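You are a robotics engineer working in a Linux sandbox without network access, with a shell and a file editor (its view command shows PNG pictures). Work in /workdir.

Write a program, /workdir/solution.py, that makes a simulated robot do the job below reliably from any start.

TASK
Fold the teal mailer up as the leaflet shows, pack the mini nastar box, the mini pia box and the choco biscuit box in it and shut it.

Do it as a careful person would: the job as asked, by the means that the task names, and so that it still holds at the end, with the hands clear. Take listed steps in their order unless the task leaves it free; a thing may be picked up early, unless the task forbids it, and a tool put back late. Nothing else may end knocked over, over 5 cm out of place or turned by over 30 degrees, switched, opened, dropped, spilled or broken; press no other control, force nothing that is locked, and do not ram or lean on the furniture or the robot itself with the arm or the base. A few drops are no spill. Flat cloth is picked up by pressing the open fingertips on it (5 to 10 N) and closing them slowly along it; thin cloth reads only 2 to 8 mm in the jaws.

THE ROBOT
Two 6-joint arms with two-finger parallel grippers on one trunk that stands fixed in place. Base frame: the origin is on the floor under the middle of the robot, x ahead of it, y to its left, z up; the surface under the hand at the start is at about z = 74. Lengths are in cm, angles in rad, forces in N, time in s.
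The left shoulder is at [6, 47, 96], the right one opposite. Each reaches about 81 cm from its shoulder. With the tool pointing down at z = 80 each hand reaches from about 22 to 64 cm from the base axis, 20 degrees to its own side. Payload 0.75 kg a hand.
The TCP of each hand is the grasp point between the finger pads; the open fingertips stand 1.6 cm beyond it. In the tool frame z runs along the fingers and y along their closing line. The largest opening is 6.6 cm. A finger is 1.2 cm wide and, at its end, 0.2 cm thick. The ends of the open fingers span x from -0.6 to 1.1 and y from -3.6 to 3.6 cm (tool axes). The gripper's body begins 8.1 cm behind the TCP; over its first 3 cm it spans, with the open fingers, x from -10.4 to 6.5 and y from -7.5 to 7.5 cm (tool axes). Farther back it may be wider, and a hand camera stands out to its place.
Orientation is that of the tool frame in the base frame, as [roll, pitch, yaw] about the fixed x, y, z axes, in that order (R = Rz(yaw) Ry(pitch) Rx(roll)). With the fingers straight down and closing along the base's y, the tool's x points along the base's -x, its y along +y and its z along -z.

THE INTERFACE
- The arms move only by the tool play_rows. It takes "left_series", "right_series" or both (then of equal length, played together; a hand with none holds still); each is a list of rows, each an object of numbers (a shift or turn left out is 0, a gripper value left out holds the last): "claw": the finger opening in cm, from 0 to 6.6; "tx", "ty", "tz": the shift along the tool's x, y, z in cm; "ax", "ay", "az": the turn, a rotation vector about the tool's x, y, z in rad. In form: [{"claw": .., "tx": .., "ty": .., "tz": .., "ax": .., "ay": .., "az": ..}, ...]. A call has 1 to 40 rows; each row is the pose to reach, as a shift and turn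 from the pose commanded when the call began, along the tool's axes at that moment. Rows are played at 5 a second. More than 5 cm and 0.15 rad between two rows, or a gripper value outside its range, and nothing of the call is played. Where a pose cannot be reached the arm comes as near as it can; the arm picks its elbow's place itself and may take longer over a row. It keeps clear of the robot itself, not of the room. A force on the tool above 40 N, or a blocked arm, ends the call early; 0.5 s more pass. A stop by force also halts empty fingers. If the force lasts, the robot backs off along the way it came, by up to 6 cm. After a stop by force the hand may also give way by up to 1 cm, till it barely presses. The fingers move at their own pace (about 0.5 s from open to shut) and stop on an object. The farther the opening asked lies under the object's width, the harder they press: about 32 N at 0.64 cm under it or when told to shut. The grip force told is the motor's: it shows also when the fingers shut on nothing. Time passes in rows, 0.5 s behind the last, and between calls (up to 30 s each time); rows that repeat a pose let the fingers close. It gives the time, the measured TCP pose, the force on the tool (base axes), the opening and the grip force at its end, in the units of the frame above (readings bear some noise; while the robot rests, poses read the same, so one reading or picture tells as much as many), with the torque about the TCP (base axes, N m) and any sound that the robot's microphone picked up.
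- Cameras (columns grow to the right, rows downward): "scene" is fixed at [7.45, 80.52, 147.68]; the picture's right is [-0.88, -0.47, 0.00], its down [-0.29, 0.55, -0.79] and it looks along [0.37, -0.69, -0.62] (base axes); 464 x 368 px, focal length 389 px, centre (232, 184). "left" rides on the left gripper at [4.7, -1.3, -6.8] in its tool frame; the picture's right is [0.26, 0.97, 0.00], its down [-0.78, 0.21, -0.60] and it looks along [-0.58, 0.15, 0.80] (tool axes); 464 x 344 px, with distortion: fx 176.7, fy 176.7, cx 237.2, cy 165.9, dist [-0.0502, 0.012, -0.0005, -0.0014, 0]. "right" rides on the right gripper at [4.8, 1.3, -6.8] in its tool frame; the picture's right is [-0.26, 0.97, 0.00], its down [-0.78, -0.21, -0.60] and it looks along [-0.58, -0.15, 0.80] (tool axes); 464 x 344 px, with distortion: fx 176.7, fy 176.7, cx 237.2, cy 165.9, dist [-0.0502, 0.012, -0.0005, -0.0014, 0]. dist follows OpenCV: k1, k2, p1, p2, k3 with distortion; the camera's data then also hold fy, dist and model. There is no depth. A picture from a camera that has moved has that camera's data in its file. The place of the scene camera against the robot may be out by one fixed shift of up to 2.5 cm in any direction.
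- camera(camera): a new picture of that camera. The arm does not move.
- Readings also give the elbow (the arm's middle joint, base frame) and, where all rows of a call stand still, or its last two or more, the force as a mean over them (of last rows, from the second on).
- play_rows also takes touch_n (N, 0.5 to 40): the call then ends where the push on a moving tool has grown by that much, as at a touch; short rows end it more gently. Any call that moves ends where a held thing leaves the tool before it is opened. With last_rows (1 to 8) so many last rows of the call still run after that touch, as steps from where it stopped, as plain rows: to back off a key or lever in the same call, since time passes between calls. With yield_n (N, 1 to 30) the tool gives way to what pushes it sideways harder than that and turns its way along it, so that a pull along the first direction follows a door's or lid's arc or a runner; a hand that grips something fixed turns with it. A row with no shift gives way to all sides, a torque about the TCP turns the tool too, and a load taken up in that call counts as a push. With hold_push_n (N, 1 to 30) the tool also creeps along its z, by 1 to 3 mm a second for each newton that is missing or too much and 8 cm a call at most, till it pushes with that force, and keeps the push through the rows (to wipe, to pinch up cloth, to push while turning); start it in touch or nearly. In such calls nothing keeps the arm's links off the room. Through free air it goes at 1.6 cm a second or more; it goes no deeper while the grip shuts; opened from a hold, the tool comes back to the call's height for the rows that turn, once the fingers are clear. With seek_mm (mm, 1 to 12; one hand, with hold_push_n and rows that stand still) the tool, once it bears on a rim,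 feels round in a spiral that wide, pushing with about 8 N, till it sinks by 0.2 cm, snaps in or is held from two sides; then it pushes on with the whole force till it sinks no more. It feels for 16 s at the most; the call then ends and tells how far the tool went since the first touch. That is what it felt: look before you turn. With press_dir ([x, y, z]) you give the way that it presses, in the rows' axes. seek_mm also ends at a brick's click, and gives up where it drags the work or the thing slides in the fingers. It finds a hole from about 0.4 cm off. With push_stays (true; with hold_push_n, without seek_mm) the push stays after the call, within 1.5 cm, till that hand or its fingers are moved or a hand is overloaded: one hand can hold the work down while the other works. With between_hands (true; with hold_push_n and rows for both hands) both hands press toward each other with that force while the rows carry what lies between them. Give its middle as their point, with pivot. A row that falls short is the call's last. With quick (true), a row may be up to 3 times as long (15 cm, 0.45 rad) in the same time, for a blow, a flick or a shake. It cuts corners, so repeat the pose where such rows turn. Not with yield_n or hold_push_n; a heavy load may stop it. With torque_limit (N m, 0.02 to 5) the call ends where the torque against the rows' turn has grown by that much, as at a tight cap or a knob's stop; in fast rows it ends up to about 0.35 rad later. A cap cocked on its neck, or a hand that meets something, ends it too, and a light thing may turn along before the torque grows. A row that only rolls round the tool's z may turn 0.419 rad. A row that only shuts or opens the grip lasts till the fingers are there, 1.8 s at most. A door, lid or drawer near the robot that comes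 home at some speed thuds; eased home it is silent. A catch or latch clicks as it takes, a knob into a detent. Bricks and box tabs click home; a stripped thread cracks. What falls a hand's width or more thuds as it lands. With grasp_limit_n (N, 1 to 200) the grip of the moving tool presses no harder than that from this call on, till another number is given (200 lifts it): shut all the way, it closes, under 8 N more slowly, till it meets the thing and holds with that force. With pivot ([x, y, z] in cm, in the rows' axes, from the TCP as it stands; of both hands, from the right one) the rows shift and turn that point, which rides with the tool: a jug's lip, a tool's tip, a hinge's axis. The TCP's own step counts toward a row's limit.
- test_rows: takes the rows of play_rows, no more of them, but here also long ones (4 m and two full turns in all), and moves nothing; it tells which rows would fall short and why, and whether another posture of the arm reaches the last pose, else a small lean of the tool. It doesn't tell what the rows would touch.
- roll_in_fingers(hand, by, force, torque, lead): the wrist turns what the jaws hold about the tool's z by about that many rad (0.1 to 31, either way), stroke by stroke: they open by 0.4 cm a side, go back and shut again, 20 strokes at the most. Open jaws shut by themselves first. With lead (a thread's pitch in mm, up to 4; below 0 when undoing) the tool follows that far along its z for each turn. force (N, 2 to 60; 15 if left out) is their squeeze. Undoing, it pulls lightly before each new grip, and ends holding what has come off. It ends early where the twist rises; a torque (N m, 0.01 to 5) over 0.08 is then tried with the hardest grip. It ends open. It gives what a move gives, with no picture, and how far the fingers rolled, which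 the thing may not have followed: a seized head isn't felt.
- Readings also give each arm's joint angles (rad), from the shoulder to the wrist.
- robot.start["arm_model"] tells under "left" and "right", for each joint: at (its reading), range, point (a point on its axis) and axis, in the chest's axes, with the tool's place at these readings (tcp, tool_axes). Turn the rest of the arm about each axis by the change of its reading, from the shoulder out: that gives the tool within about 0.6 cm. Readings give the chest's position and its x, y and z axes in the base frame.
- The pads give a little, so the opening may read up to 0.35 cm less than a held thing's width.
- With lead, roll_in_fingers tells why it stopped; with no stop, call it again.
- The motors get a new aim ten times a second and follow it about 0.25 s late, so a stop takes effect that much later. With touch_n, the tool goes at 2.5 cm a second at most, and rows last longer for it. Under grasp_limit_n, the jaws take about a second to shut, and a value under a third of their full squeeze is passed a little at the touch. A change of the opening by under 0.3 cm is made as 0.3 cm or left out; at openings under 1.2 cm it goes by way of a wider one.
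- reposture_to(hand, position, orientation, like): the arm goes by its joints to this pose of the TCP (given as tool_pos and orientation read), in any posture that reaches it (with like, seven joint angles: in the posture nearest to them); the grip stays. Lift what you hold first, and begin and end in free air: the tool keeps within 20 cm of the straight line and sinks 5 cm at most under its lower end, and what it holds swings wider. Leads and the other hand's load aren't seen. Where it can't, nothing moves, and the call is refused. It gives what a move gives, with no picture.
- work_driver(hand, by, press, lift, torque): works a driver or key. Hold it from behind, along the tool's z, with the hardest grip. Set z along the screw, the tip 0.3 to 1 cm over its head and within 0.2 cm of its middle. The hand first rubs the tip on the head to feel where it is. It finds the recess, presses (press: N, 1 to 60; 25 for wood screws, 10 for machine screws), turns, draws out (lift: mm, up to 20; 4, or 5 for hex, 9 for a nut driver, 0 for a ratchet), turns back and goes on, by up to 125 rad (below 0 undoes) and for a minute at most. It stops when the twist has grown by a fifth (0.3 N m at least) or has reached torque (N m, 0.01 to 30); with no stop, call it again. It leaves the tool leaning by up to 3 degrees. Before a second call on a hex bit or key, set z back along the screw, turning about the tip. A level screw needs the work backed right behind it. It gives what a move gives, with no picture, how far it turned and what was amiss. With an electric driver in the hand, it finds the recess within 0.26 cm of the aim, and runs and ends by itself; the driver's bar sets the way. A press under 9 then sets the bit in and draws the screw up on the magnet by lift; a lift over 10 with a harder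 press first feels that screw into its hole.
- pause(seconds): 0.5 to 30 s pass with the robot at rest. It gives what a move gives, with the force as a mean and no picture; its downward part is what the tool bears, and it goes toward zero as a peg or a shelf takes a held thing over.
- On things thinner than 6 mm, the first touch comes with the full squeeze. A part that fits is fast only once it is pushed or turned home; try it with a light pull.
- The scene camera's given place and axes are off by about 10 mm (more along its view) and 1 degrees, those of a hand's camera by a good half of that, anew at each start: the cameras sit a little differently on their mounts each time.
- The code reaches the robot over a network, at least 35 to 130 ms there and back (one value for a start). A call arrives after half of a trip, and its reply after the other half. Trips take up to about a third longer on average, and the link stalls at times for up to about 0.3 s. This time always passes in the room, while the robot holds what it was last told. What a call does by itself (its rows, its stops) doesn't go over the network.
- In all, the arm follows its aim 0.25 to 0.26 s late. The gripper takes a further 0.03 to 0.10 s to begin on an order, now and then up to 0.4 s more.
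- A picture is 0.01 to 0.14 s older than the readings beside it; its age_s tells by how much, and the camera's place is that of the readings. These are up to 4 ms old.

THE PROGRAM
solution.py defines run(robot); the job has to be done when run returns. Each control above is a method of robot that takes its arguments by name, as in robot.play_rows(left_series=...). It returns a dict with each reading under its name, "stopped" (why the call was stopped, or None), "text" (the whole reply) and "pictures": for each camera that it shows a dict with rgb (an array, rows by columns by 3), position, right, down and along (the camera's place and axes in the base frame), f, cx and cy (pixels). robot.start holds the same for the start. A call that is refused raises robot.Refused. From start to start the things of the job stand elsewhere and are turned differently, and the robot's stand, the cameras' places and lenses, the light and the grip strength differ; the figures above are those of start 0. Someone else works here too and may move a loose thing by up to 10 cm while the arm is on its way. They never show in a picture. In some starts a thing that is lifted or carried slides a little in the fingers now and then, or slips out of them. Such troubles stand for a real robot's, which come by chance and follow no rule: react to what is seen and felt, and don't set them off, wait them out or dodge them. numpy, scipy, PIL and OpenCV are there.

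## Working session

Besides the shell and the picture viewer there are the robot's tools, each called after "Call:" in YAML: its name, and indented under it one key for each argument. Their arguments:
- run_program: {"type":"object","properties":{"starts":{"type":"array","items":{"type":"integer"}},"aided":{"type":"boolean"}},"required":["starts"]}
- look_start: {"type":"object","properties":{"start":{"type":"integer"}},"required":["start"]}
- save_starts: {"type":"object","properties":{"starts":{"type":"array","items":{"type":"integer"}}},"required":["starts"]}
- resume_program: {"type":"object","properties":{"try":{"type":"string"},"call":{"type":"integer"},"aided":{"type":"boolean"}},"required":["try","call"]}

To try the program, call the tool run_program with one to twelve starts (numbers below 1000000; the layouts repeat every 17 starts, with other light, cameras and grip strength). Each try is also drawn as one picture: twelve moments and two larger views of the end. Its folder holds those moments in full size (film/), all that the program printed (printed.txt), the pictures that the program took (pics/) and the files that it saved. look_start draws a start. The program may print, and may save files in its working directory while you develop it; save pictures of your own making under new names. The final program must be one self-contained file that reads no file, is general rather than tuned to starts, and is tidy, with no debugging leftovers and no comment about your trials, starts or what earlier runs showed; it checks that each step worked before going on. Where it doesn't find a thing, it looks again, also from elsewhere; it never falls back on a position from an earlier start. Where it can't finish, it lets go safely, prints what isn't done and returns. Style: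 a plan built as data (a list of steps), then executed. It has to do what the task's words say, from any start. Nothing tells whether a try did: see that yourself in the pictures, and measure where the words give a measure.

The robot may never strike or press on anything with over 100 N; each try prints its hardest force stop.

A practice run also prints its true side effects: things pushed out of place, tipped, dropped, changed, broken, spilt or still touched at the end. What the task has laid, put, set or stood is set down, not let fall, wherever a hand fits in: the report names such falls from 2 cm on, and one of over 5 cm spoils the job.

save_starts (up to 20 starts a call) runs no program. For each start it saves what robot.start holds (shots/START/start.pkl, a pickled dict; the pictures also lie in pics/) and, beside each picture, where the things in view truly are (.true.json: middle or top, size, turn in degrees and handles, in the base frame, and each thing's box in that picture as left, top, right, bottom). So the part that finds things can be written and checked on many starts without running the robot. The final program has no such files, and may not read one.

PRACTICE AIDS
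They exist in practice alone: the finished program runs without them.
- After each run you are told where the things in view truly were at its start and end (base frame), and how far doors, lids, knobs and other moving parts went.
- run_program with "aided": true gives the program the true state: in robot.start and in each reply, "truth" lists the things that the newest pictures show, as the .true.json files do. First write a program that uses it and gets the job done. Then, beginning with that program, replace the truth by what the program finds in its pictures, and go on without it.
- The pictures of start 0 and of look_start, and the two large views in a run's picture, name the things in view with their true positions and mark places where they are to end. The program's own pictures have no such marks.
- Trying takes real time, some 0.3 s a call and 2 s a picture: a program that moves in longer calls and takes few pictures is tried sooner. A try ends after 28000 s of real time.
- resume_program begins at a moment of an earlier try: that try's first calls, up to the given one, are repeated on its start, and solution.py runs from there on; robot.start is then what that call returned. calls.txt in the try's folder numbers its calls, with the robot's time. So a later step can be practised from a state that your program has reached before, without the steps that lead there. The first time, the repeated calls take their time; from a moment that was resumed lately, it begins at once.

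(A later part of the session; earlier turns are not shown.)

```bash
cd /workdir && cat src/fold.py
```

```text
FRONT_GRIP = {       # angle of the front wall: the finger's distance from the hinge, lean, opening
    50: (6.2, 8, 3), 75: (5.1, 8, 3), 90: (4.9, 12, 3), 130: (5.7, 16, 3), 160: (5.7, 18, 3)}
BACK_GRIP = {        # angle of the back wall: the finger's distance from the hinge, azimuth, elevation, roll, opening
    15: (4.9, 0, 37, 0, OPEN), 45: (5.3, 0, 20, -20, OPEN), 65: (5.6, 14, 14, -55, 4.5), 85: (5.7, 24, 12, -80, 2.2)}
TAB_GRIP = {         # side of the camera; angle of the tab: the finger's v, azimuth, elevation
    'back ear': (-1, {-40: (8.0, 14, 30), 0: (7.5, 12, 32), 90: (7.5, 12, 30), 134: (7.95, -3, 25)}),
    'front ear': (1, {-30: (-8.5, -25, 70), 10: (-8.0, 0, 55)}),
    'wing': (1, {0: (15.8, 12, 15), 90: (15.8, 12, 15), 134: (16.2, 0, 15)})}
KEEP = 0.59          # part of a fold that stays after it was held for some seconds
SPRING = 0.25        # N cm by which a wall's crease resists, for each degree of the fold


def tag(aim, angles):  #DEV
    aim.angles = angles  #DEV
    return aim  #DEV


class Folding:
    """The moves that fold the mailer."""

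    def reach(self, hand, aim, back=0.0, up=5.0):
        """Swing to a place clear of the aim and come to it in a straight line."""
        self.rig.swing(hand, aim.but(UP * up, back))
        self.rig.go(hand, aim, step=1.5)
        self.rig.learn(hand)

    def leave(self, hand, back=0.0, up=5.0, out=0.0):
        aim = self.rig.arms[hand].aim.but(push=(0, 0, 0))
        self.rig.go(hand, aim, aim.but(UP * up + self.box.R @ [SIDE[hand] * out, 0, 0], back), step=2, rest=0)

    def hold(self, hand, u, v, azimuth=0, force=22, elevation=57, roll=90, claw=OPEN, against=(0, 0)):
        """Press the blank on the table with the fingertips, leaning against the push that is to come."""
        aim = self.box.side_aim(hand, (u, v, CARD + 0.5 * cosd(elevation)), azimuth, elevation, roll, claw, centred=True)
        self.reach(hand, aim.but(UP), up=8)
        self.rig.go(hand, aim, aim.but(push=-UP * force), aim.but(push=self.box.R @ [*against, -force]), step=0.4, rest=2)

    def pinch_front(self, hand, force=16):
        """Hold the box down by its upright front wall."""
        point = folded('front', (SIDE[hand] * 3.5, -9.9, CARD / 2), self.box.angles)
        aim = self.box.side_aim(hand, point, 0, 55, 90, 4, centred=True)
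        self.reach(hand, aim, up=6)
        self.rig.grip(hand, 0)
        self.rig.go(hand, aim.but(claw=0, push=-UP * force))

    def let_go(self, hand):
        arm = self.rig.arms[hand]
        self.rig.go(hand, arm.aim.but(push=(0, 0, 0)))
        if arm.aim.claw < 1 and arm.aim.p[2] > self.box.z + 2:
            self.rig.grip(hand, 4, rest=1)
        self.leave(hand, back=3 * (arm.aim.p[2] > self.box.z + WALL_H), up=max(3, self.box.z + 10 - arm.aim.p[2]))

    def pry(self, hand, panel, edge, outward, side, lens, folds, effort):
        """Raise a flat panel by its cut edge.

        One corner of a fingertip presses on the edge and lifts it a little by friction. The finger then rolls
        toward side, so that its other corner gets under the card, and carries the panel up."""
        box, rig = self.box, self.rig
        edge, outward, side = np.array([*edge, 0.05]), np.array([*outward, 0]), np.array([*side, 0])
        top = sum(folds.values())

        def at(corner, roll=0, twist=10, depth=0.0, push=(0, 0, 0)):
            up, along = UP * cosd(roll) + side * sind(roll), side * cosd(roll) - UP * sind(roll)
            wrist, inward = outward * cosd(83) + up * sind(83), up * cosd(83) - outward * sind(83)
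            tip = corner + 0.5 * (along * cosd(twist) - inward * sind(twist)) - depth * unit(up + 0.27 * outward)
            return box.aim(tip, wrist, inward * cosd(twist) + along * sind(twist), OPEN, lens * side, push)

        def on(angle, roll=26, twist=-10):
            angles = {name: fold * angle / top for name, fold in folds.items()}
            press, lift, depth = lookup({0: (9, 0, 0), 14: (9, 0.45, 0), 25: (5, 0.6, 0.3), 45: (0, 1, 0.8)}, angle)
            normal = panel_pose(panel, angles)[0][:, 2]
            return tag(at(folded(panel, edge, angles), roll, twist, depth, effort * lift * normal - press * outward), angles)

        hook = np.degrees(0.9 / (edge - [*PANELS[panel][1], 0]).dot(outward))
        self.reach(hand, at(edge + outward + 1.15 * UP))
        rig.go(hand, at(edge + 0.6 * outward, push=-2 * UP), at(edge, push=-9 * outward - 2 * UP), step=0.3)
        rig.go(hand, on(hook, 0, 10), on(hook, twist=10), on(hook), *map(on, span(hook, top, 6)), step=0.6)
        rig.wait(5)
        dev.peek(hand, 'pried')  #DEV
        box.angles.update({name: KEEP * fold for name, fold in folds.items()})
        free = [on(angle).but(box.R @ outward, push=(0, 0, 0)) for angle in span(top, KEEP * top - 8, 12)]
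        rig.go(hand, *free, step=1.5)
        self.leave(hand, up=5)

    def swing_front(self, hand, top):
        """Bring one finger behind the raised edge of the front wall and swing the wall in."""
        box, rig, s = self.box, self.rig, SIDE[hand]
        start = box.angles['front']

        def on(angle, gap=0.0, load=1.0):
            radius, lean, claw = lookup(FRONT_GRIP, angle)
            R = panel_pose('front', {'front': angle})[0]
            gap += 0.1 + 1.2 * max(0, sind(75 - angle))
            tip = folded('front', (s * 3, -WALL_V - radius, -gap), {'front': angle})
            tip[2] = max(tip[2], 0.5)
            push = R[:, 2] * load * SPRING * max(0, min(angle, 2.4 * (angle - start))) / radius
            wrist = np.array([s * 0.12, -sind(lean), cosd(lean)])
            push[2] = min(push[2], 0)
            return tag(box.aim(tip, wrist, (0, 1, 0), claw, (s, 0, 0), push), {'front': max(angle, box.angles['front'])})

        first = on(start, 0.5)
        self.reach(hand, first.but(box.R @ [0, -1.8, 0]), up=5)
        dev.peek(hand, 'under')  #DEV
        rig.go(hand, first, *map(on, span(start, top, 8)))
        rig.dwell(hand)
        dev.peek(hand, 'up')  #DEV
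        box.angles['front'] = top * KEEP
        if top > 120:
            box.angles.update({h + ' front ear': -22 for h in HANDS})
        rig.go(hand, *[on(a, load=0) for a in span(top, top * KEEP - 18, 10)], step=1.5)
        self.leave(hand, up=5)

    def raise_back(self, hand, top):
        """Bring one finger under the raised ear and on under the back wall, and swing the wall up."""
        box, rig, s = self.box, self.rig, SIDE[hand]

        def on(angle, load=1.0):
            radius, *grip = lookup(BACK_GRIP, angle)
            R = panel_pose('back', {'back': angle})[0]
            tip = folded('back', (s * 7.2, WALL_V + radius, -0.1 - 0.6 * max(0, cosd(1.2 * angle))), {'back': angle})
            push = load * SPRING * angle / radius * (R[:, 2] - np.interp(angle, [50, 70], [0, 0.7]) * R[:, 1])
            return tag(box.side_aim(hand, tip, *grip, push), {'back': max(angle, box.angles['back'])})

        def at(u, w):
            return box.side_aim(hand, (s * u, 9.6, w), *BACK_GRIP[15][1:])

        self.reach(hand, at(14.2, 1.5))
        rig.go(hand, at(13.8, 0.7), at(10.3, 0.7), at(8.8, 1.1), on(15), step=0.6)
        dev.peek(hand, 'under')  #DEV
        rig.go(hand, *map(on, span(15, top, 6)))
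        rig.wait(4)
        dev.peek(hand, 'up')  #DEV
        box.angles['back'] = top * KEEP
        end = on(top * KEEP - 8, load=0).but(claw=4.5)
        rig.go(hand, *[on(a, load=0) for a in span(top, top * KEEP, 10)], end, step=1.5)
        self.leave(hand, back=8, up=0)

    def pinched(self, hand, panel, point, rise, lens, angles, claw=0.0, push=(0, 0, 0)):
        """The aim that has the point of a panel between the fingertips, the wrist in the panel's plane."""
        angles = {**self.box.angles, **angles}
        u, along, normal = panel_pose(panel, angles)[0].T
        wrist = SIDE[hand] * u * cosd(rise) + along * sind(rise)
        middle = folded(panel, (SIDE[hand] * point[0], point[1], CARD / 2), angles)
        return tag(self.box.aim(middle, wrist, normal, claw, lens * along, push, centred=True), angles)

    def crease_back(self, hand, top, lid):
        """Take the lid by its edge, bend it back and with it fold the back wall far over."""
        box, rig = self.box, self.rig
        start, first = box.angles['back'], box.angles['lid']

        def on(wall, bend, claw=0.0, load=0.0):
            moment = SPRING * (min(wall, 2.4 * (wall - start)) + min(-bend, 2.4 * (first - bend)))
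            push = panel_pose('back', {'back': wall})[0][:, 2] * moment / WALL_H
            push[2] = min(push[2], -3)
            return self.pinched(hand, 'lid', (6.5, LID_V + 3), 15, -1, {'back': wall, 'lid': bend}, claw, load * push)

        self.reach(hand, on(start, first, 5), back=10, up=0)
        rig.grip(hand, 0)
        dev.peek(hand, 'held')  #DEV
        rig.go(hand, *[on(a, np.interp(a, [start, start + 55], [first, lid]), load=1) for a in span(start, top, 6)])
        rig.dwell(hand)
        dev.peek(hand, 'over')  #DEV
        box.angles.update({'back': top * KEEP, 'lid': lid * KEEP + 3, 'left back ear': -28, 'right back ear': -28})
        rig.go(hand, *[on(top + f * (97 - top), lid + f * (box.angles['lid'] - lid)) for f in span(0, 1, 0.1)])
        rig.grip(hand, 4, rest=1)
        self.leave(hand, back=10, up=0)

    def crease_tab(self, hand, kind, top):
        """Fold an ear or a wing in and squeeze it toward the panel it hangs on, the other finger behind that."""
        box, rig, s, panel = self.box, self.rig, SIDE[hand], f'{hand} {kind}'
        parent, (hinge, _) = PANELS[panel][:2]
        lens, grips = TAB_GRIP[kind]
        behind = -panel_pose(parent, box.angles)[0][:, 2]

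        def on(angle, reach, force=0.0, gap=0.0):
            v, azimuth, elevation = lookup(grips, angle)
            slack = 0.56 * gap + np.interp(angle, [98, 110], [0.9, 0])
            angles = {**box.angles, panel: angle}
            tip = folded(panel, (hinge + s * reach, v, -gap), angles)
            claw = (folded(parent, (0, v, 0), angles) - tip) @ behind + slack
            push = force * panel_pose(panel, {**angles, panel: min(angle, 85)})[0][:, 2]
            return tag(box.aim(tip, heading(azimuth, elevation) * [s, 1, 1], behind, max(claw, 0), UP * lens, push), {panel: max(angle, box.angles[panel])})

        start = min(box.angles[panel], 70)
        first = on(start, 3.3, gap=2.0)
        self.rig.swing(hand, first.but(UP, back=7))
        rig.go(hand, tag(first, None), step=1.5)
        rig.go(hand, *[on(a, 3.5, force=np.clip((a - start) / 6, 0, 4)) for a in span(start, 90, 9)],
               on(98, 3.5, force=4), on(110, 3.5, force=4), on(134, 4.4, force=3), on(140, 4.0))
        dev.peek(hand, 'in')  #DEV
        rig.go(hand, on(top, 3.3), rest=3)
        rig.wait(5)
        dev.peek(hand, 'down')  #DEV
        box.angles[panel] = top * KEEP
        rig.go(hand, *[on(a, 3.3) for a in span(top, top * KEEP - 20, 12)])
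        self.leave(hand, back=7, up=1)

    def raise_side(self, hand):
        """Slide one finger under the raised end of the side wall and stand the wall up."""
        box, rig, s = self.box, self.rig, SIDE[hand]
        outer = hand + ' outer'

        def at(u, w, roll=0):
            return box.side_aim(hand, (s * u, -3, w), 0, 37, roll, OPEN)

        def on(angle):
            radius, roll = lookup({5: (10.3, 0), 28: (9.8, 0), 36: (7.5, -15), 55: (6.3, -45)}, angle)
            return tag(at(SIDE_U + radius * cosd(angle) + 0.15, radius * sind(angle), roll), {outer: max(angle - 10, box.angles[outer])})

        self.reach(hand, at(25.5, 1.5))
        rig.go(hand, at(24, 0.8), on(5), step=0.7)
        rig.go(hand, *map(on, span(5, 36, 4)))
        dev.peek(hand, 'under')  #DEV
        rig.go(hand, *map(on, span(36, 90, 8)))
        rig.trim(hand)
        rig.wait(5)
        dev.peek(hand, 'up')  #DEV
        box.angles[outer] = 90 * KEEP
        rig.go(hand, at(19, 4.5, -45), step=1.5)
        self.leave(hand, out=5, up=4)

    def roll_side(self, hand):
        """One finger keeps the outer wall up while the other rolls the inner wall over and down."""
        box, rig, s = self.box, self.rig, SIDE[hand]
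        v, clicks = -0.4, rig.clicks

        def on(angle, out=0.0):
            reach, tilt = lookup({72: (4.3, 20), 110: (4.9, 14), 150: (5.7, 3), 165: (6.0, -2), 180: (5.8, 2)}, angle)
            angles = {hand + ' outer': 90, hand + ' top': angle / 2, hand + ' inner': angle / 2}
            inside = folded(hand + ' inner', (s * (INNER_U + reach), v, 0), angles)
            across = np.array([s * cosd(tilt), 0, -sind(tilt)])
            claw = (SIDE_U + 0.15 - s * inside[0]) / cosd(tilt)
            wrist = np.array([s * sind(tilt), -sind(12), cosd(tilt)])
            return tag(box.aim(inside + [s * out, 0, 0], wrist, across, min(claw, OPEN), (0, -1, 0)), None if out else angles)

        self.reach(hand, on(72, 16), up=3)
        rig.go(hand, on(72, 1), on(72), *map(on, span(72, 165, 8)))
        aim = on(180).but(0.2 * UP, claw=0)
        rig.go(hand, aim, rest=5, grasp_limit_n=200)
        dev.peek(hand, 'squeezed')  #DEV
        for squeeze in (4, 9, 14):
            rig.go(hand, aim, rest=4, grasp_limit_n=squeeze)
            rig.go(hand, aim.but(-0.5 * UP, push=-(4 + 2 * squeeze) * UP), rest=4)
            dev.peek(hand, 'pressed')  #DEV
            if rig.clicks > clicks:
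                break
            rig.go(hand, rig.arms[hand].aim.but(push=(0, 0, 0)), grasp_limit_n=3)
        rig.go(hand, rig.arms[hand].aim.but(push=(0, 0, 0)))
        box.angles.update({hand + ' ' + part: 90 for part in ('outer', 'top', 'inner')})
        rig.grip(hand, 3)
        self.leave(hand, up=8.5)
        top = box.aim((s * 8.15, v, WALL_H + CARD), (0, -sind(5), 1), (s, 0, 0), 0, (0, -1, 0), centred=True)
        rig.go(hand, top.but(1.5 * UP), rest=3)
        rig.go(hand, top, top.but(push=-19 * UP), rest=3)
        dev.peek(hand, 'pressed')  #DEV
        self.leave(hand, up=5)
        if rig.clicks > clicks or dev.DRY:
            ears = {hand + ' front ear': 90, hand + ' back ear': 90}
            box.angles.update(ears)
            self.locked |= {hand + ' outer', hand + ' top', hand + ' inner', *ears}

    def is_locked(self, hand):
        return hand + ' inner' in self.locked

    def hold_side(self, hand, force=18):
        """Hold the box down by the top of a side wall, clear of the lid."""
        aim = self.box.side_aim(hand, (SIDE[hand] * 8.1, -1.2, WALL_H + 0.9), 0, 30, 90, 4.5, centred=True)
        self.reach(hand, aim.but(UP), back=3, up=3)
        self.rig.go(hand, aim, aim.but(push=-force * UP), step=0.4, rest=2)

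    def crease_flap(self, hand, top):
        """Take the tuck flap by its side edge and roll it over toward the lid."""
        box, rig = self.box, self.rig

        def on(angle, claw=0.0):
            return self.pinched(hand, 'flap', (5.7, FLAP_V + 3.5), 0, 1, {'flap': angle}, claw)

        start = box.angles['flap']
        self.reach(hand, on(start, 4.5), back=7, up=0)
        rig.grip(hand, 0)
        dev.peek(hand, 'held')  #DEV
        rig.go(hand, *map(on, span(start, top, 6)))
        rig.wait(5)
        dev.peek(hand, 'over')  #DEV
        box.angles['flap'] = KEEP * top
        rig.go(hand, *map(on, span(top, KEEP * top, 8)))
        rig.grip(hand, 2.5, rest=1)
        self.leave(hand, back=10, up=0)

    def tip_lid(self, hand, top):
        """Push the lid forward from behind until it stays leaning over the box."""
        box, rig, s = self.box, self.rig, SIDE[hand]

        def on(angle, gap=0.0):
            angles = {**box.angles, 'lid': angle}
            tip = folded('lid', (s * 5.7, LID_V + 5, -gap - np.interp(angle, [-30, 20], [1, 0.4])), angles)
            push = panel_pose('lid', angles)[0][:, 2] * max(0, SPRING * angle / 6) * (gap == 0)
            grip = lookup({-40: (14, 14), 20: (20, 20), 70: (5, 45)}, angle)
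            return tag(box.side_aim(hand, tip, *grip, 0, 0, push), {'lid': max(angle, box.angles['lid'])})

        start = box.angles['lid']
        self.reach(hand, on(start, 1.5), back=7, up=0)
        rig.go(hand, *map(on, span(start, top, 6)))
        rig.wait(5)
        dev.peek(hand, 'over')  #DEV
        box.angles['lid'] = KEEP * top
        rig.go(hand, *map(on, span(top, KEEP * top - 5, 8)), on(KEEP * top - 5, 1.5))
        self.leave(hand, back=7, up=0)

    def tuck(self, hand):
        """Straddle the ridge of lid and flap, squeeze the flap in and steer it down behind the front wall."""
        box, rig, s = self.box, self.rig, SIDE[hand]
        reach = 3.6

        def on(lid, flap, push=0.0):
            angles = {**box.angles, 'lid': lid, 'flap': flap}
            on_lid = folded('lid', (0, FLAP_V - reach, -0.05), angles)
            across = folded('flap', (0, FLAP_V + reach, -0.05), angles) - on_lid
            wrist = unit(np.cross(across, (1, 0, 0))) + [0.3 * s, 0, 0]
            return tag(box.aim(on_lid, wrist, across, np.linalg.norm(across), (s, 0, 0), -push * UP), angles)

        def press(lid, push):
            tip = folded('lid', (0, FLAP_V - reach, -0.05), {**box.angles, 'lid': lid})
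            return tag(box.aim(tip, (0.3 * s, np.interp(lid, [55, 90], [-0.35, -0.15]), 1), (0, -1, 0), 6, (s, 0, 0), -push * UP), None)

        lid, flap = box.angles['lid'], box.angles['flap']
        self.reach(hand, on(lid, flap).but(back=1, claw=OPEN), up=3)
        rig.go(hand, on(lid, flap).but(claw=OPEN))
        rig.trim(hand)
        dev.peek(hand, 'above')  #DEV
        rig.go(hand, *[on(lid, a) for a in span(flap, 126, 6)], rest=3)
        dev.peek(hand, 'bent')  #DEV
        rig.go(hand, *[on(a, 126, push=2) for a in span(lid, 54, 3)], rest=2)
        dev.peek(hand, 'in')  #DEV
        box.angles.update(lid=90, flap=90)
        rig.go(hand, on(56, 116, 3), on(59, 104, 3), press(63, 4), press(75, 5), press(90, 6), step=0.5)
        dev.peek(hand, 'down')  #DEV
        rig.go(hand, press(90, 18), rest=4)
        dev.peek(hand, 'pressed')  #DEV
        rig.wait(4)
        self.leave(hand, up=8)
```

```bash
cd /workdir && cat src/handle.py src/bench.py
```

```text
WORKPLACES = [(37.3, y, yaw) for y, yaw in ((-1, -90), (-3, -90), (-3, -95), (-5, -95), (-6, -100), (-8, -100), (-9, -105))]
ROOM = [mirrored([(31, -15), (31, 16)]), mirrored([(20, 16), (20, 31)])]     # the hands come low within this
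ELBOW_ROOM = [mirrored([(30, 0), (30, 11), (20, 15)])]
FINGERS = [rectangle(4, 9.6)]
GRIP_HEIGHT = 0.85


class Handling:
    """The moves that shift the blank and carry the goods."""

    def choose_workplace(self):
        """The handiest place for the folding that keeps clear of the leaflet."""
        obstacles = grown(self.bench.fixtures & (MAP_X > 40), 2)
        return np.array(min(WORKPLACES, key=lambda pose: (footprint(BLANK + ELBOW_ROOM, [pose]) & obstacles).sum()))

    def route(self):
        """Poses through which the blank gets to the workplace, clear of the leaflet and of as many goods as may be."""
        start, obstacles, goods = self.box.pose, grown(self.bench.fixtures & (MAP_X > 40), 1.5), grown(self.bench.goods(), 1.5)
        way = self.workplace - start
        way[2] = wrap(way[2])

        def bent(dx, dy):
            return [start + f * way + np.sin(np.pi * f) * np.array([dx, dy, 0]) for f in np.linspace(0, 1, 11)]

        def cost(bend):
            swept = footprint(BLANK, bent(*bend))
            return 50 * (swept & obstacles).sum() + (swept & goods).sum() + 8 * np.hypot(*bend)

        return bent(*min(product((0, -3, 3), (0, -4, 4, -8, 8)), key=cost))

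    def room(self):
        """The cells where no good may lie."""
        return footprint(ROOM, [self.workplace]) | grown(footprint(BLANK, self.route()), 2)

    def in_the_way(self):
        room = self.room()
        return [name for name, place in self.bench.places.items()
                if place is None or (footprint([rectangle(*GOODS[name])], [place]) & room).any()]

    def has_room(self):
        return not self.in_the_way()

    def lies_square(self):
        return (np.abs(wrap(self.box.pose - self.workplace)) < (1, 1.3, 3.5)).all()

    def drag(self):
        """Press on the blank with the fingertips and slide it to the workplace."""
        poses = self.route()
        poses[-1][2] += np.clip(poses[-1][2] - poses[0][2], -2, 2)
        frames = [Mailer(*pose, self.box.z) for pose in poses]
        for offset, azimuth, v, hand in product((3, 6, 9), (0, -50, 50, -100, 100), (4, 0, 8), HANDS[::-1]):
            spot = (SIDE[hand] * offset, v, CARD)
            aims = [frame.side_aim(hand, spot, azimuth, 88, 90, OPEN, centred=True) for frame in frames]
            if self.rig.arms[hand].can(aims[0].but(9 * UP), *aims, aims[-1].but(5 * UP)):
                break
        else:
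            raise Trouble('no hand can slide the blank')
        self.retire(OTHER[hand])
        self.rig.swing(hand, aims[0].but(12 * UP))
        before = self.box.pose.copy()
        self.inspect(hand, shift=0.2)
        if np.abs(self.box.pose - before).max() > 2:
            return
        self.hold(hand, *spot[:2], azimuth, 10, 88)
        self.rig.go(hand, *[b.but(push=6 * unit(b.p - a.p + 1e-6) - 10 * UP) for a, b in zip(aims, aims[1:])], step=0.8)
        self.box.pose = np.array([*poses[-1][:2], wrap(poses[-1][2])])
        self.leave(hand)
        self.park(hand)
        self.inspect(hand, shift=2)

    def grip_at(self, place, height, lean, claw=0.0):
        """The aim that has a good at this place between the fingers, the tool leaning along the good."""
        return Mailer(*place, self.box.z).aim((0, 0, height), heading(0, 90 - lean), (0, 1, 0), claw, (1, 0, 0), centred=True)

    def hands_for(self, place):
        return HANDS if place[1] > self.workplace[1] else HANDS[::-1]

    def grips(self, hand, place):
        """The ways (turned place, lean) in which the hand can take a good there, the most upright first."""
        for lean, turn in product((0, -12, 12, -24), (0, 180)):
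            aim = self.grip_at(np.add(place, (0, 0, turn)), GRIP_HEIGHT, lean)
            if self.rig.arms[hand].can(aim.but(8 * UP), aim):
                yield np.add(place, (0, 0, turn)), lean

    def locate(self, name):
        """Look at a good from above; if it is not there, look for it all over the table. Returns the hand above it."""
        for _ in range(3):
            place = self.bench.places[name]
            if place is not None:
                hand, before = self.hands_for(place)[0], place
                aims = [self.grip_at(place, GRIP_HEIGHT, lean, OPEN).but(11 * UP) for place, lean in islice(self.grips(hand, place), 1)]
                self.rig.swing(hand, aims[0] if aims else self.overlook(hand, place))
                view = self.picture(hand)
                self.belief.place(view)
                place = self.bench.places[name] = self.bench.find(name, [view], near=before)
                dev.good(self, name, place)  #DEV
                if dev.DRY: place = self.bench.places[name] = before  #DEV
                if place is not None and np.hypot(*(place - before)[:2]) < 2:
                    return hand
            if place is None:
                views = self.tour(MIDDLE, SURVEY[:2] + SURVEY[-1:])
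                for view in views:
                    self.belief.place(view)
                self.bench.places[name] = self.bench.find(name, views)
        raise Trouble(f'the {name} was not found')

    def fingertips_on(self, hand, place, height, claw):
        """An aim for pressing on a spot, the fingers side by side as the robot sees them, leaning as need be."""
        for lean, turn in product((0, 12, 24, 36), (0, 180)):
            toward = unit([*(self.rig.arms[hand].points[1][:2] - place[:2]), 0])
            if place[0] < 30:
                toward = np.array([1.0, 0, 0])
            aim = Mailer(0, 0, 0, self.box.z).aim((*place[:2], height), UP * cosd(lean) + toward * sind(lean),
                                                  np.cross(toward, UP), claw, toward * cosd(turn), centred=True)
            if self.rig.arms[hand].can(aim.but(6 * UP), aim):
                return aim
        raise Trouble(f'the {hand} hand cannot reach {place[:2].round()}')

    def overlook(self, hand, place):
        return self.fingertips_on(hand, place, GOOD_HEIGHT + 8, OPEN)

    def is_free(self, name, hand, place):
        """Whether the fingers can get round a good at that place."""
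        others = self.bench.goods(but=name) | footprint(BLANK[:1] if self.locked else BLANK, [self.box.pose]) * bool(self.locked)
        return not (footprint(FINGERS, [place]) & others).any() and any(self.grips(hand, place))

    def slide(self, hand, name):
        """Press on a good that cannot be taken where it lies, and slide it to where it can."""
        place, outline = self.bench.places[name], [rectangle(*GOODS[name])]
        obstacles = self.bench.goods(but=name) | footprint(BLANK[:1] if self.locked else BLANK, [self.box.pose])
        obstacles = grown(obstacles, 0.7) | self.bench.fixtures & (MAP_X > 40)
        shifts = [length * heading(azimuth, 0) for length in (3, 5, 8, 12) for azimuth in range(0, 360, 30)]
        shifts.sort(key=lambda d: (footprint(outline, [place + d * f for f in (0.5, 1)]) & obstacles).sum() // 4)
        shift = next((d for d in shifts if all(self.is_free(name, hand, place + d * f) for f in (0.7, 1))), None)
        if shift is None:
            raise Trouble(f'the {name} cannot be taken')
        aim = self.fingertips_on(hand, place, GOOD_HEIGHT, 3)
        self.reach(hand, aim.but(0.6 * UP), up=6)
        self.rig.touch_down(hand, 1.6)
        self.rig.go(hand, self.rig.arms[hand].aim.but(shift, push=3 * unit(shift) - 2 * UP), step=0.8)
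        self.leave(hand, up=6)
        self.bench.places[name] = place + shift

    def carry(self, name, course):
        """Take a good and set it down at the end of the course, a list of (place, height of the fingertips).

        course is a function of the hand that gives such lists, the best first."""
        hand = self.locate(name)
        for _ in range(2):
            if not self.is_free(name, hand, self.bench.places[name]):
                self.slide(hand, name)
                hand = self.locate(name)
        rig, arm = self.rig, self.rig.arms[hand]
        grips = list(self.grips(hand, self.bench.places[name]))
        for stations, (place, lean), turn in ((c, g, t) for c in course(hand) for g in grips for t in (0, 180)):
            first = self.grip_at(place, GRIP_HEIGHT, lean)
            aims = [self.grip_at(np.add(station, (0, 0, turn)), height, lean) for station, height in stations]
            if abs(wrap(stations[0][0][2] + turn - place[2])) < 135 and arm.can(first.but(3 * UP), *aims):
                break
        else:
            raise Trouble(f'there is no way to carry the {name}')
        dev.log('   carry', hand, place, lean, stations[-1], turn)  #DEV
        self.reach(hand, first.but(2.5 * UP, claw=OPEN), up=5)
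        rig.trim(hand)
        low = arm.aim.but(-2.5 * UP)
        rig.go(hand, low, step=0.6)
        rig.grip(hand, 0, limit=GOOD_GRIP, rest=6)
        width = arm.width
        dev.log('   width', width)  #DEV
        held = abs(width - GOODS[name][1] + 0.2) < 0.5
        if dev.DRY: held, width = True, 4.8  #DEV
        if held:
            rig.loaded = True
            held = rig.go(hand, first.but(3 * UP), *aims[:-1], step=2)
            if held:
                rig.trim(hand)
                held = rig.go(hand, arm.aim.but(aims[-1].p - aims[-2].p), step=0.8, rest=2)
            rig.loaded = False
        rig.grip(hand, width + 0.6 if held else OPEN, limit=GOOD_GRIP)
        self.bench.places[name] = np.array(stations[-1][0] if held else [*arm.aim.p[:2], place[2]])
        self.leave(hand, up=10)
        rig.grip(hand, OPEN, rest=0)
        return hand

    def clear_away(self):
        """Carry the goods that are in the way to the nearest free places."""
        for name in sorted(self.in_the_way(), key=lambda n: self.bench.places[n] is not None and -self.bench.places[n][0]):
            def course(hand):
                here, spots = self.bench.places[name], []
                taken = np.float32(self.room() | self.bench.fixtures | self.bench.unseen | grown(self.bench.goods(but=name), 2))
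                for yaw in range(0, 180, 30):
                    covered = cv2.filter2D(taken, -1, stencil([rectangle(*np.add(GOODS[name], 2.4))], yaw, 8))
                    free = (covered < 0.5) & (MAP_X % 2 == 0) & (MAP_Y % 2 == 0) & (MAP_X > 27)
                    spots += [np.array([x, y, yaw]) for x, y in zip(MAP_X[free], MAP_Y[free])]
                shoulder = self.rig.arms[hand].points[1][:2]
                spots = [spot for spot in spots if np.hypot(*(spot[:2] - shoulder)) < 56]
                spots.sort(key=lambda spot: np.hypot(*(spot - here)[:2]) + abs(wrap(spot[2] - here[2], 180)) / 30)
                return [[(spot, GRIP_HEIGHT + 3), (spot, GRIP_HEIGHT + 0.1)] for spot in spots[:30]]

            self.retire(OTHER[self.hands_for(self.bench.places[name])[0]])
            hand = self.carry(name, course)
            self.locate(name)
            self.retire(hand)

    def pack(self, name):
        """Lay a good in the box, on those that are in it."""
        box, level = self.box, len(self.packed)

        def course(hand):
            return [[(np.array([*box.world((SIDE[hand] * u, 0, 0))[:2], box.pose[2]]), height) for u, height in
                     ((23, 4), (17, 10.3), (0, 10.3), (0, max(2.45, CARD + GOOD_HEIGHT * level + GRIP_HEIGHT + 0.2)))]]

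        hand = self.carry(name, course)
        view = self.picture(hand)
        self.belief.place(view)
        place = self.bench.find(name, [view], CARD + GOOD_HEIGHT * level, near=box.pose, radius=4)
        dev.good(self, name, place)  #DEV
        if dev.DRY: place = box.pose  #DEV
        if place is not None and (np.abs(box.local([*place[:2], 0])[:2]) < (4, 3)).all():
            self.packed.append(name)
            self.bench.places[name] = None
        self.park(hand)
        self.inspect(hand)

    def is_packed(self, name):
        return name in self.packed


# The table and the goods. Colours are told by their hue against that of the table.
GOODS = {'mini nastar box': (11.0, 5.0), 'mini pia box': (10.5, 5.2), 'choco biscuit box': (10.0, 4.8)}
GOOD_HEIGHT = 1.6


def rectangle(length, width):
    return np.array([(-1, -1), (1, -1), (1, 1), (-1, 1)]) * [length / 2, width / 2]


def footprint(outlines, poses):
    """The cells of the map that the outlines cover at any of the poses."""
    cells = np.zeros(MAP_X.shape, np.uint8)
    for x, y, yaw in poses:
        R = rot(UP * np.radians(yaw))[:2, :2]
        for outline in outlines:
            corners = (np.array(outline) @ R.T + [x - MAP_X[0, 0], y - MAP_Y[0, 0]]) / CELL
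            cv2.fillConvexPoly(cells, np.int32(16 * corners[:, ::-1]), 1, shift=4)
    return cells > 0


def grown(cells, margin):
    return cv2.distanceTransform(np.uint8(~cells), cv2.DIST_L2, 3) * CELL <= margin


def hues(view):
    return np.log((view.rgb[..., [0, 2]] + 8) / (view.rgb[..., 1:2] + 8))


class Bench:
    """Finds the goods and the free part of the table."""

    def __init__(self, views, box):
        self.box = box
        samples = {view.hand: [] for view in views}
        for view in views:
            _, _, pixels, normals, _ = view.expected_edges(Shape(box))
            column, row = np.int32(np.clip(pixels + 5 * normals, 0, view.size - 1)).T
            samples[view.hand] += list(hues(view)[row, column][view.rgb[row, column, 0] > 70])
        every = sum(samples.values(), [])
        self.table_hue = {hand: np.median(found if len(found) > 30 else every, axis=0) for hand, found in samples.items()}
        kinds = [self.sort(view) for view in views]
        bare = sum(v.top_down(k['table'] | k['card'], box.z) for v, k in zip(views, kinds))
        seen = sum(v.top_down(~k['robot'], box.z) for v, k in zip(views, kinds))
        self.places = {name: self.find(name, views) for name in GOODS}
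        taken = (bare < 0.45 * seen) & (seen > 0.5) & ~grown(self.goods(), 2.5)
        taken = cv2.morphologyEx(np.uint8(taken), cv2.MORPH_OPEN, np.ones((3, 3)))
        self.fixtures = cv2.morphologyEx(taken, cv2.MORPH_CLOSE, np.ones((13, 13))) > 0
        self.unseen = seen < 0.5

    def goods(self, but=None):
        """The cells that the goods cover."""
        cells = np.zeros(MAP_X.shape, bool)
        for name, place in self.places.items():
            if place is not None and name != but:
                cells |= footprint([rectangle(*GOODS[name])], [place])
        return cells

    def sort(self, view):
        """Masks of what the pixels show."""
        hue = hues(view)
        red, blue = (hue - self.table_hue[view.hand]).transpose(2, 0, 1)
        robot = (view.rgb.max(axis=2) < 85) & (np.abs(hue).max(axis=2) < 0.13) & (red < -0.02)
        table = np.hypot(np.where(red < 0, 0.6 * red, red), blue) < 0.05
        nastar, pia, choco = GOODS
        return {'robot': robot, 'table': table, 'card': view.teal > 0.12,
                nastar: (blue < -0.2) & (red < 0.15), pia: (red > 0.1) & (blue > 0.15),
                choco: (red > 0.02) & (red < 0.4) & (np.abs(blue) < 0.12) & ~table}

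    def find(self, name, views, height=0.0, near=None, radius=15):
        """The place (x, y, yaw) of a good that lies at this height over the table, or None."""
        kinds, outline, z = [self.sort(view) for view in views], rectangle(*GOODS[name]), self.box.z + height
        bare = [k['table'] | k['card'] for k in kinds]
        evidence = sum(v.top_down(k[name] - 0.5 * b, z + GOOD_HEIGHT) for v, k, b in zip(views, kinds, bare))
        evidence /= np.maximum(1, sum(v.top_down(~k['robot'], z + GOOD_HEIGHT) for v, k in zip(views, kinds)))
        if near is not None:
            evidence[np.hypot(MAP_X - near[0], MAP_Y - near[1]) > radius + 6] = 0
        area, *place = best_place(evidence, [outline], range(0, 180, 6), 7)
        if area < 7:
            return None
        corners = np.array([(u, v, w) for u, v in outline for w in (0, GOOD_HEIGHT)])
        middle = np.array([*place[:2], z])
        weights = [(v, np.where(b, -1, np.where(k[name], 1, 0.7 * ~k['robot'])))
                   for v, k, b in zip(views, kinds, bare) if v.within(v.project(middle)) and (middle - v.p) @ v.R[:, 2] > 8]

        def silhouette(view, pose):
            hull = cv2.convexHull(np.int32(16 * view.project(Mailer(*pose, z).world(corners)).clip(-2e3, 2e3)))
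            return cv2.fillConvexPoly(np.zeros(view.card.shape, np.uint8), hull, 1, shift=4), cv2.contourArea(hull) / 256

        def misfit(pose):
            return -sum(weight[silhouette(view, pose)[0] > 0].sum() for view, weight in weights)

        simplex = np.array(place) + np.vstack([np.zeros(3), np.diag([0.7, 0.7, 6])])
        best = minimize(misfit, place, method='Nelder-Mead', options={'initial_simplex': simplex, 'xatol': 0.05, 'fatol': 5})
        fills = [weight[mask > 0].sum() / full for view, weight in weights for mask, full in [silhouette(view, best.x)]]
        self.fill = max(fills, default=0)  #DEV
        return best.x if max(fills, default=0) > 0.6 else None
```

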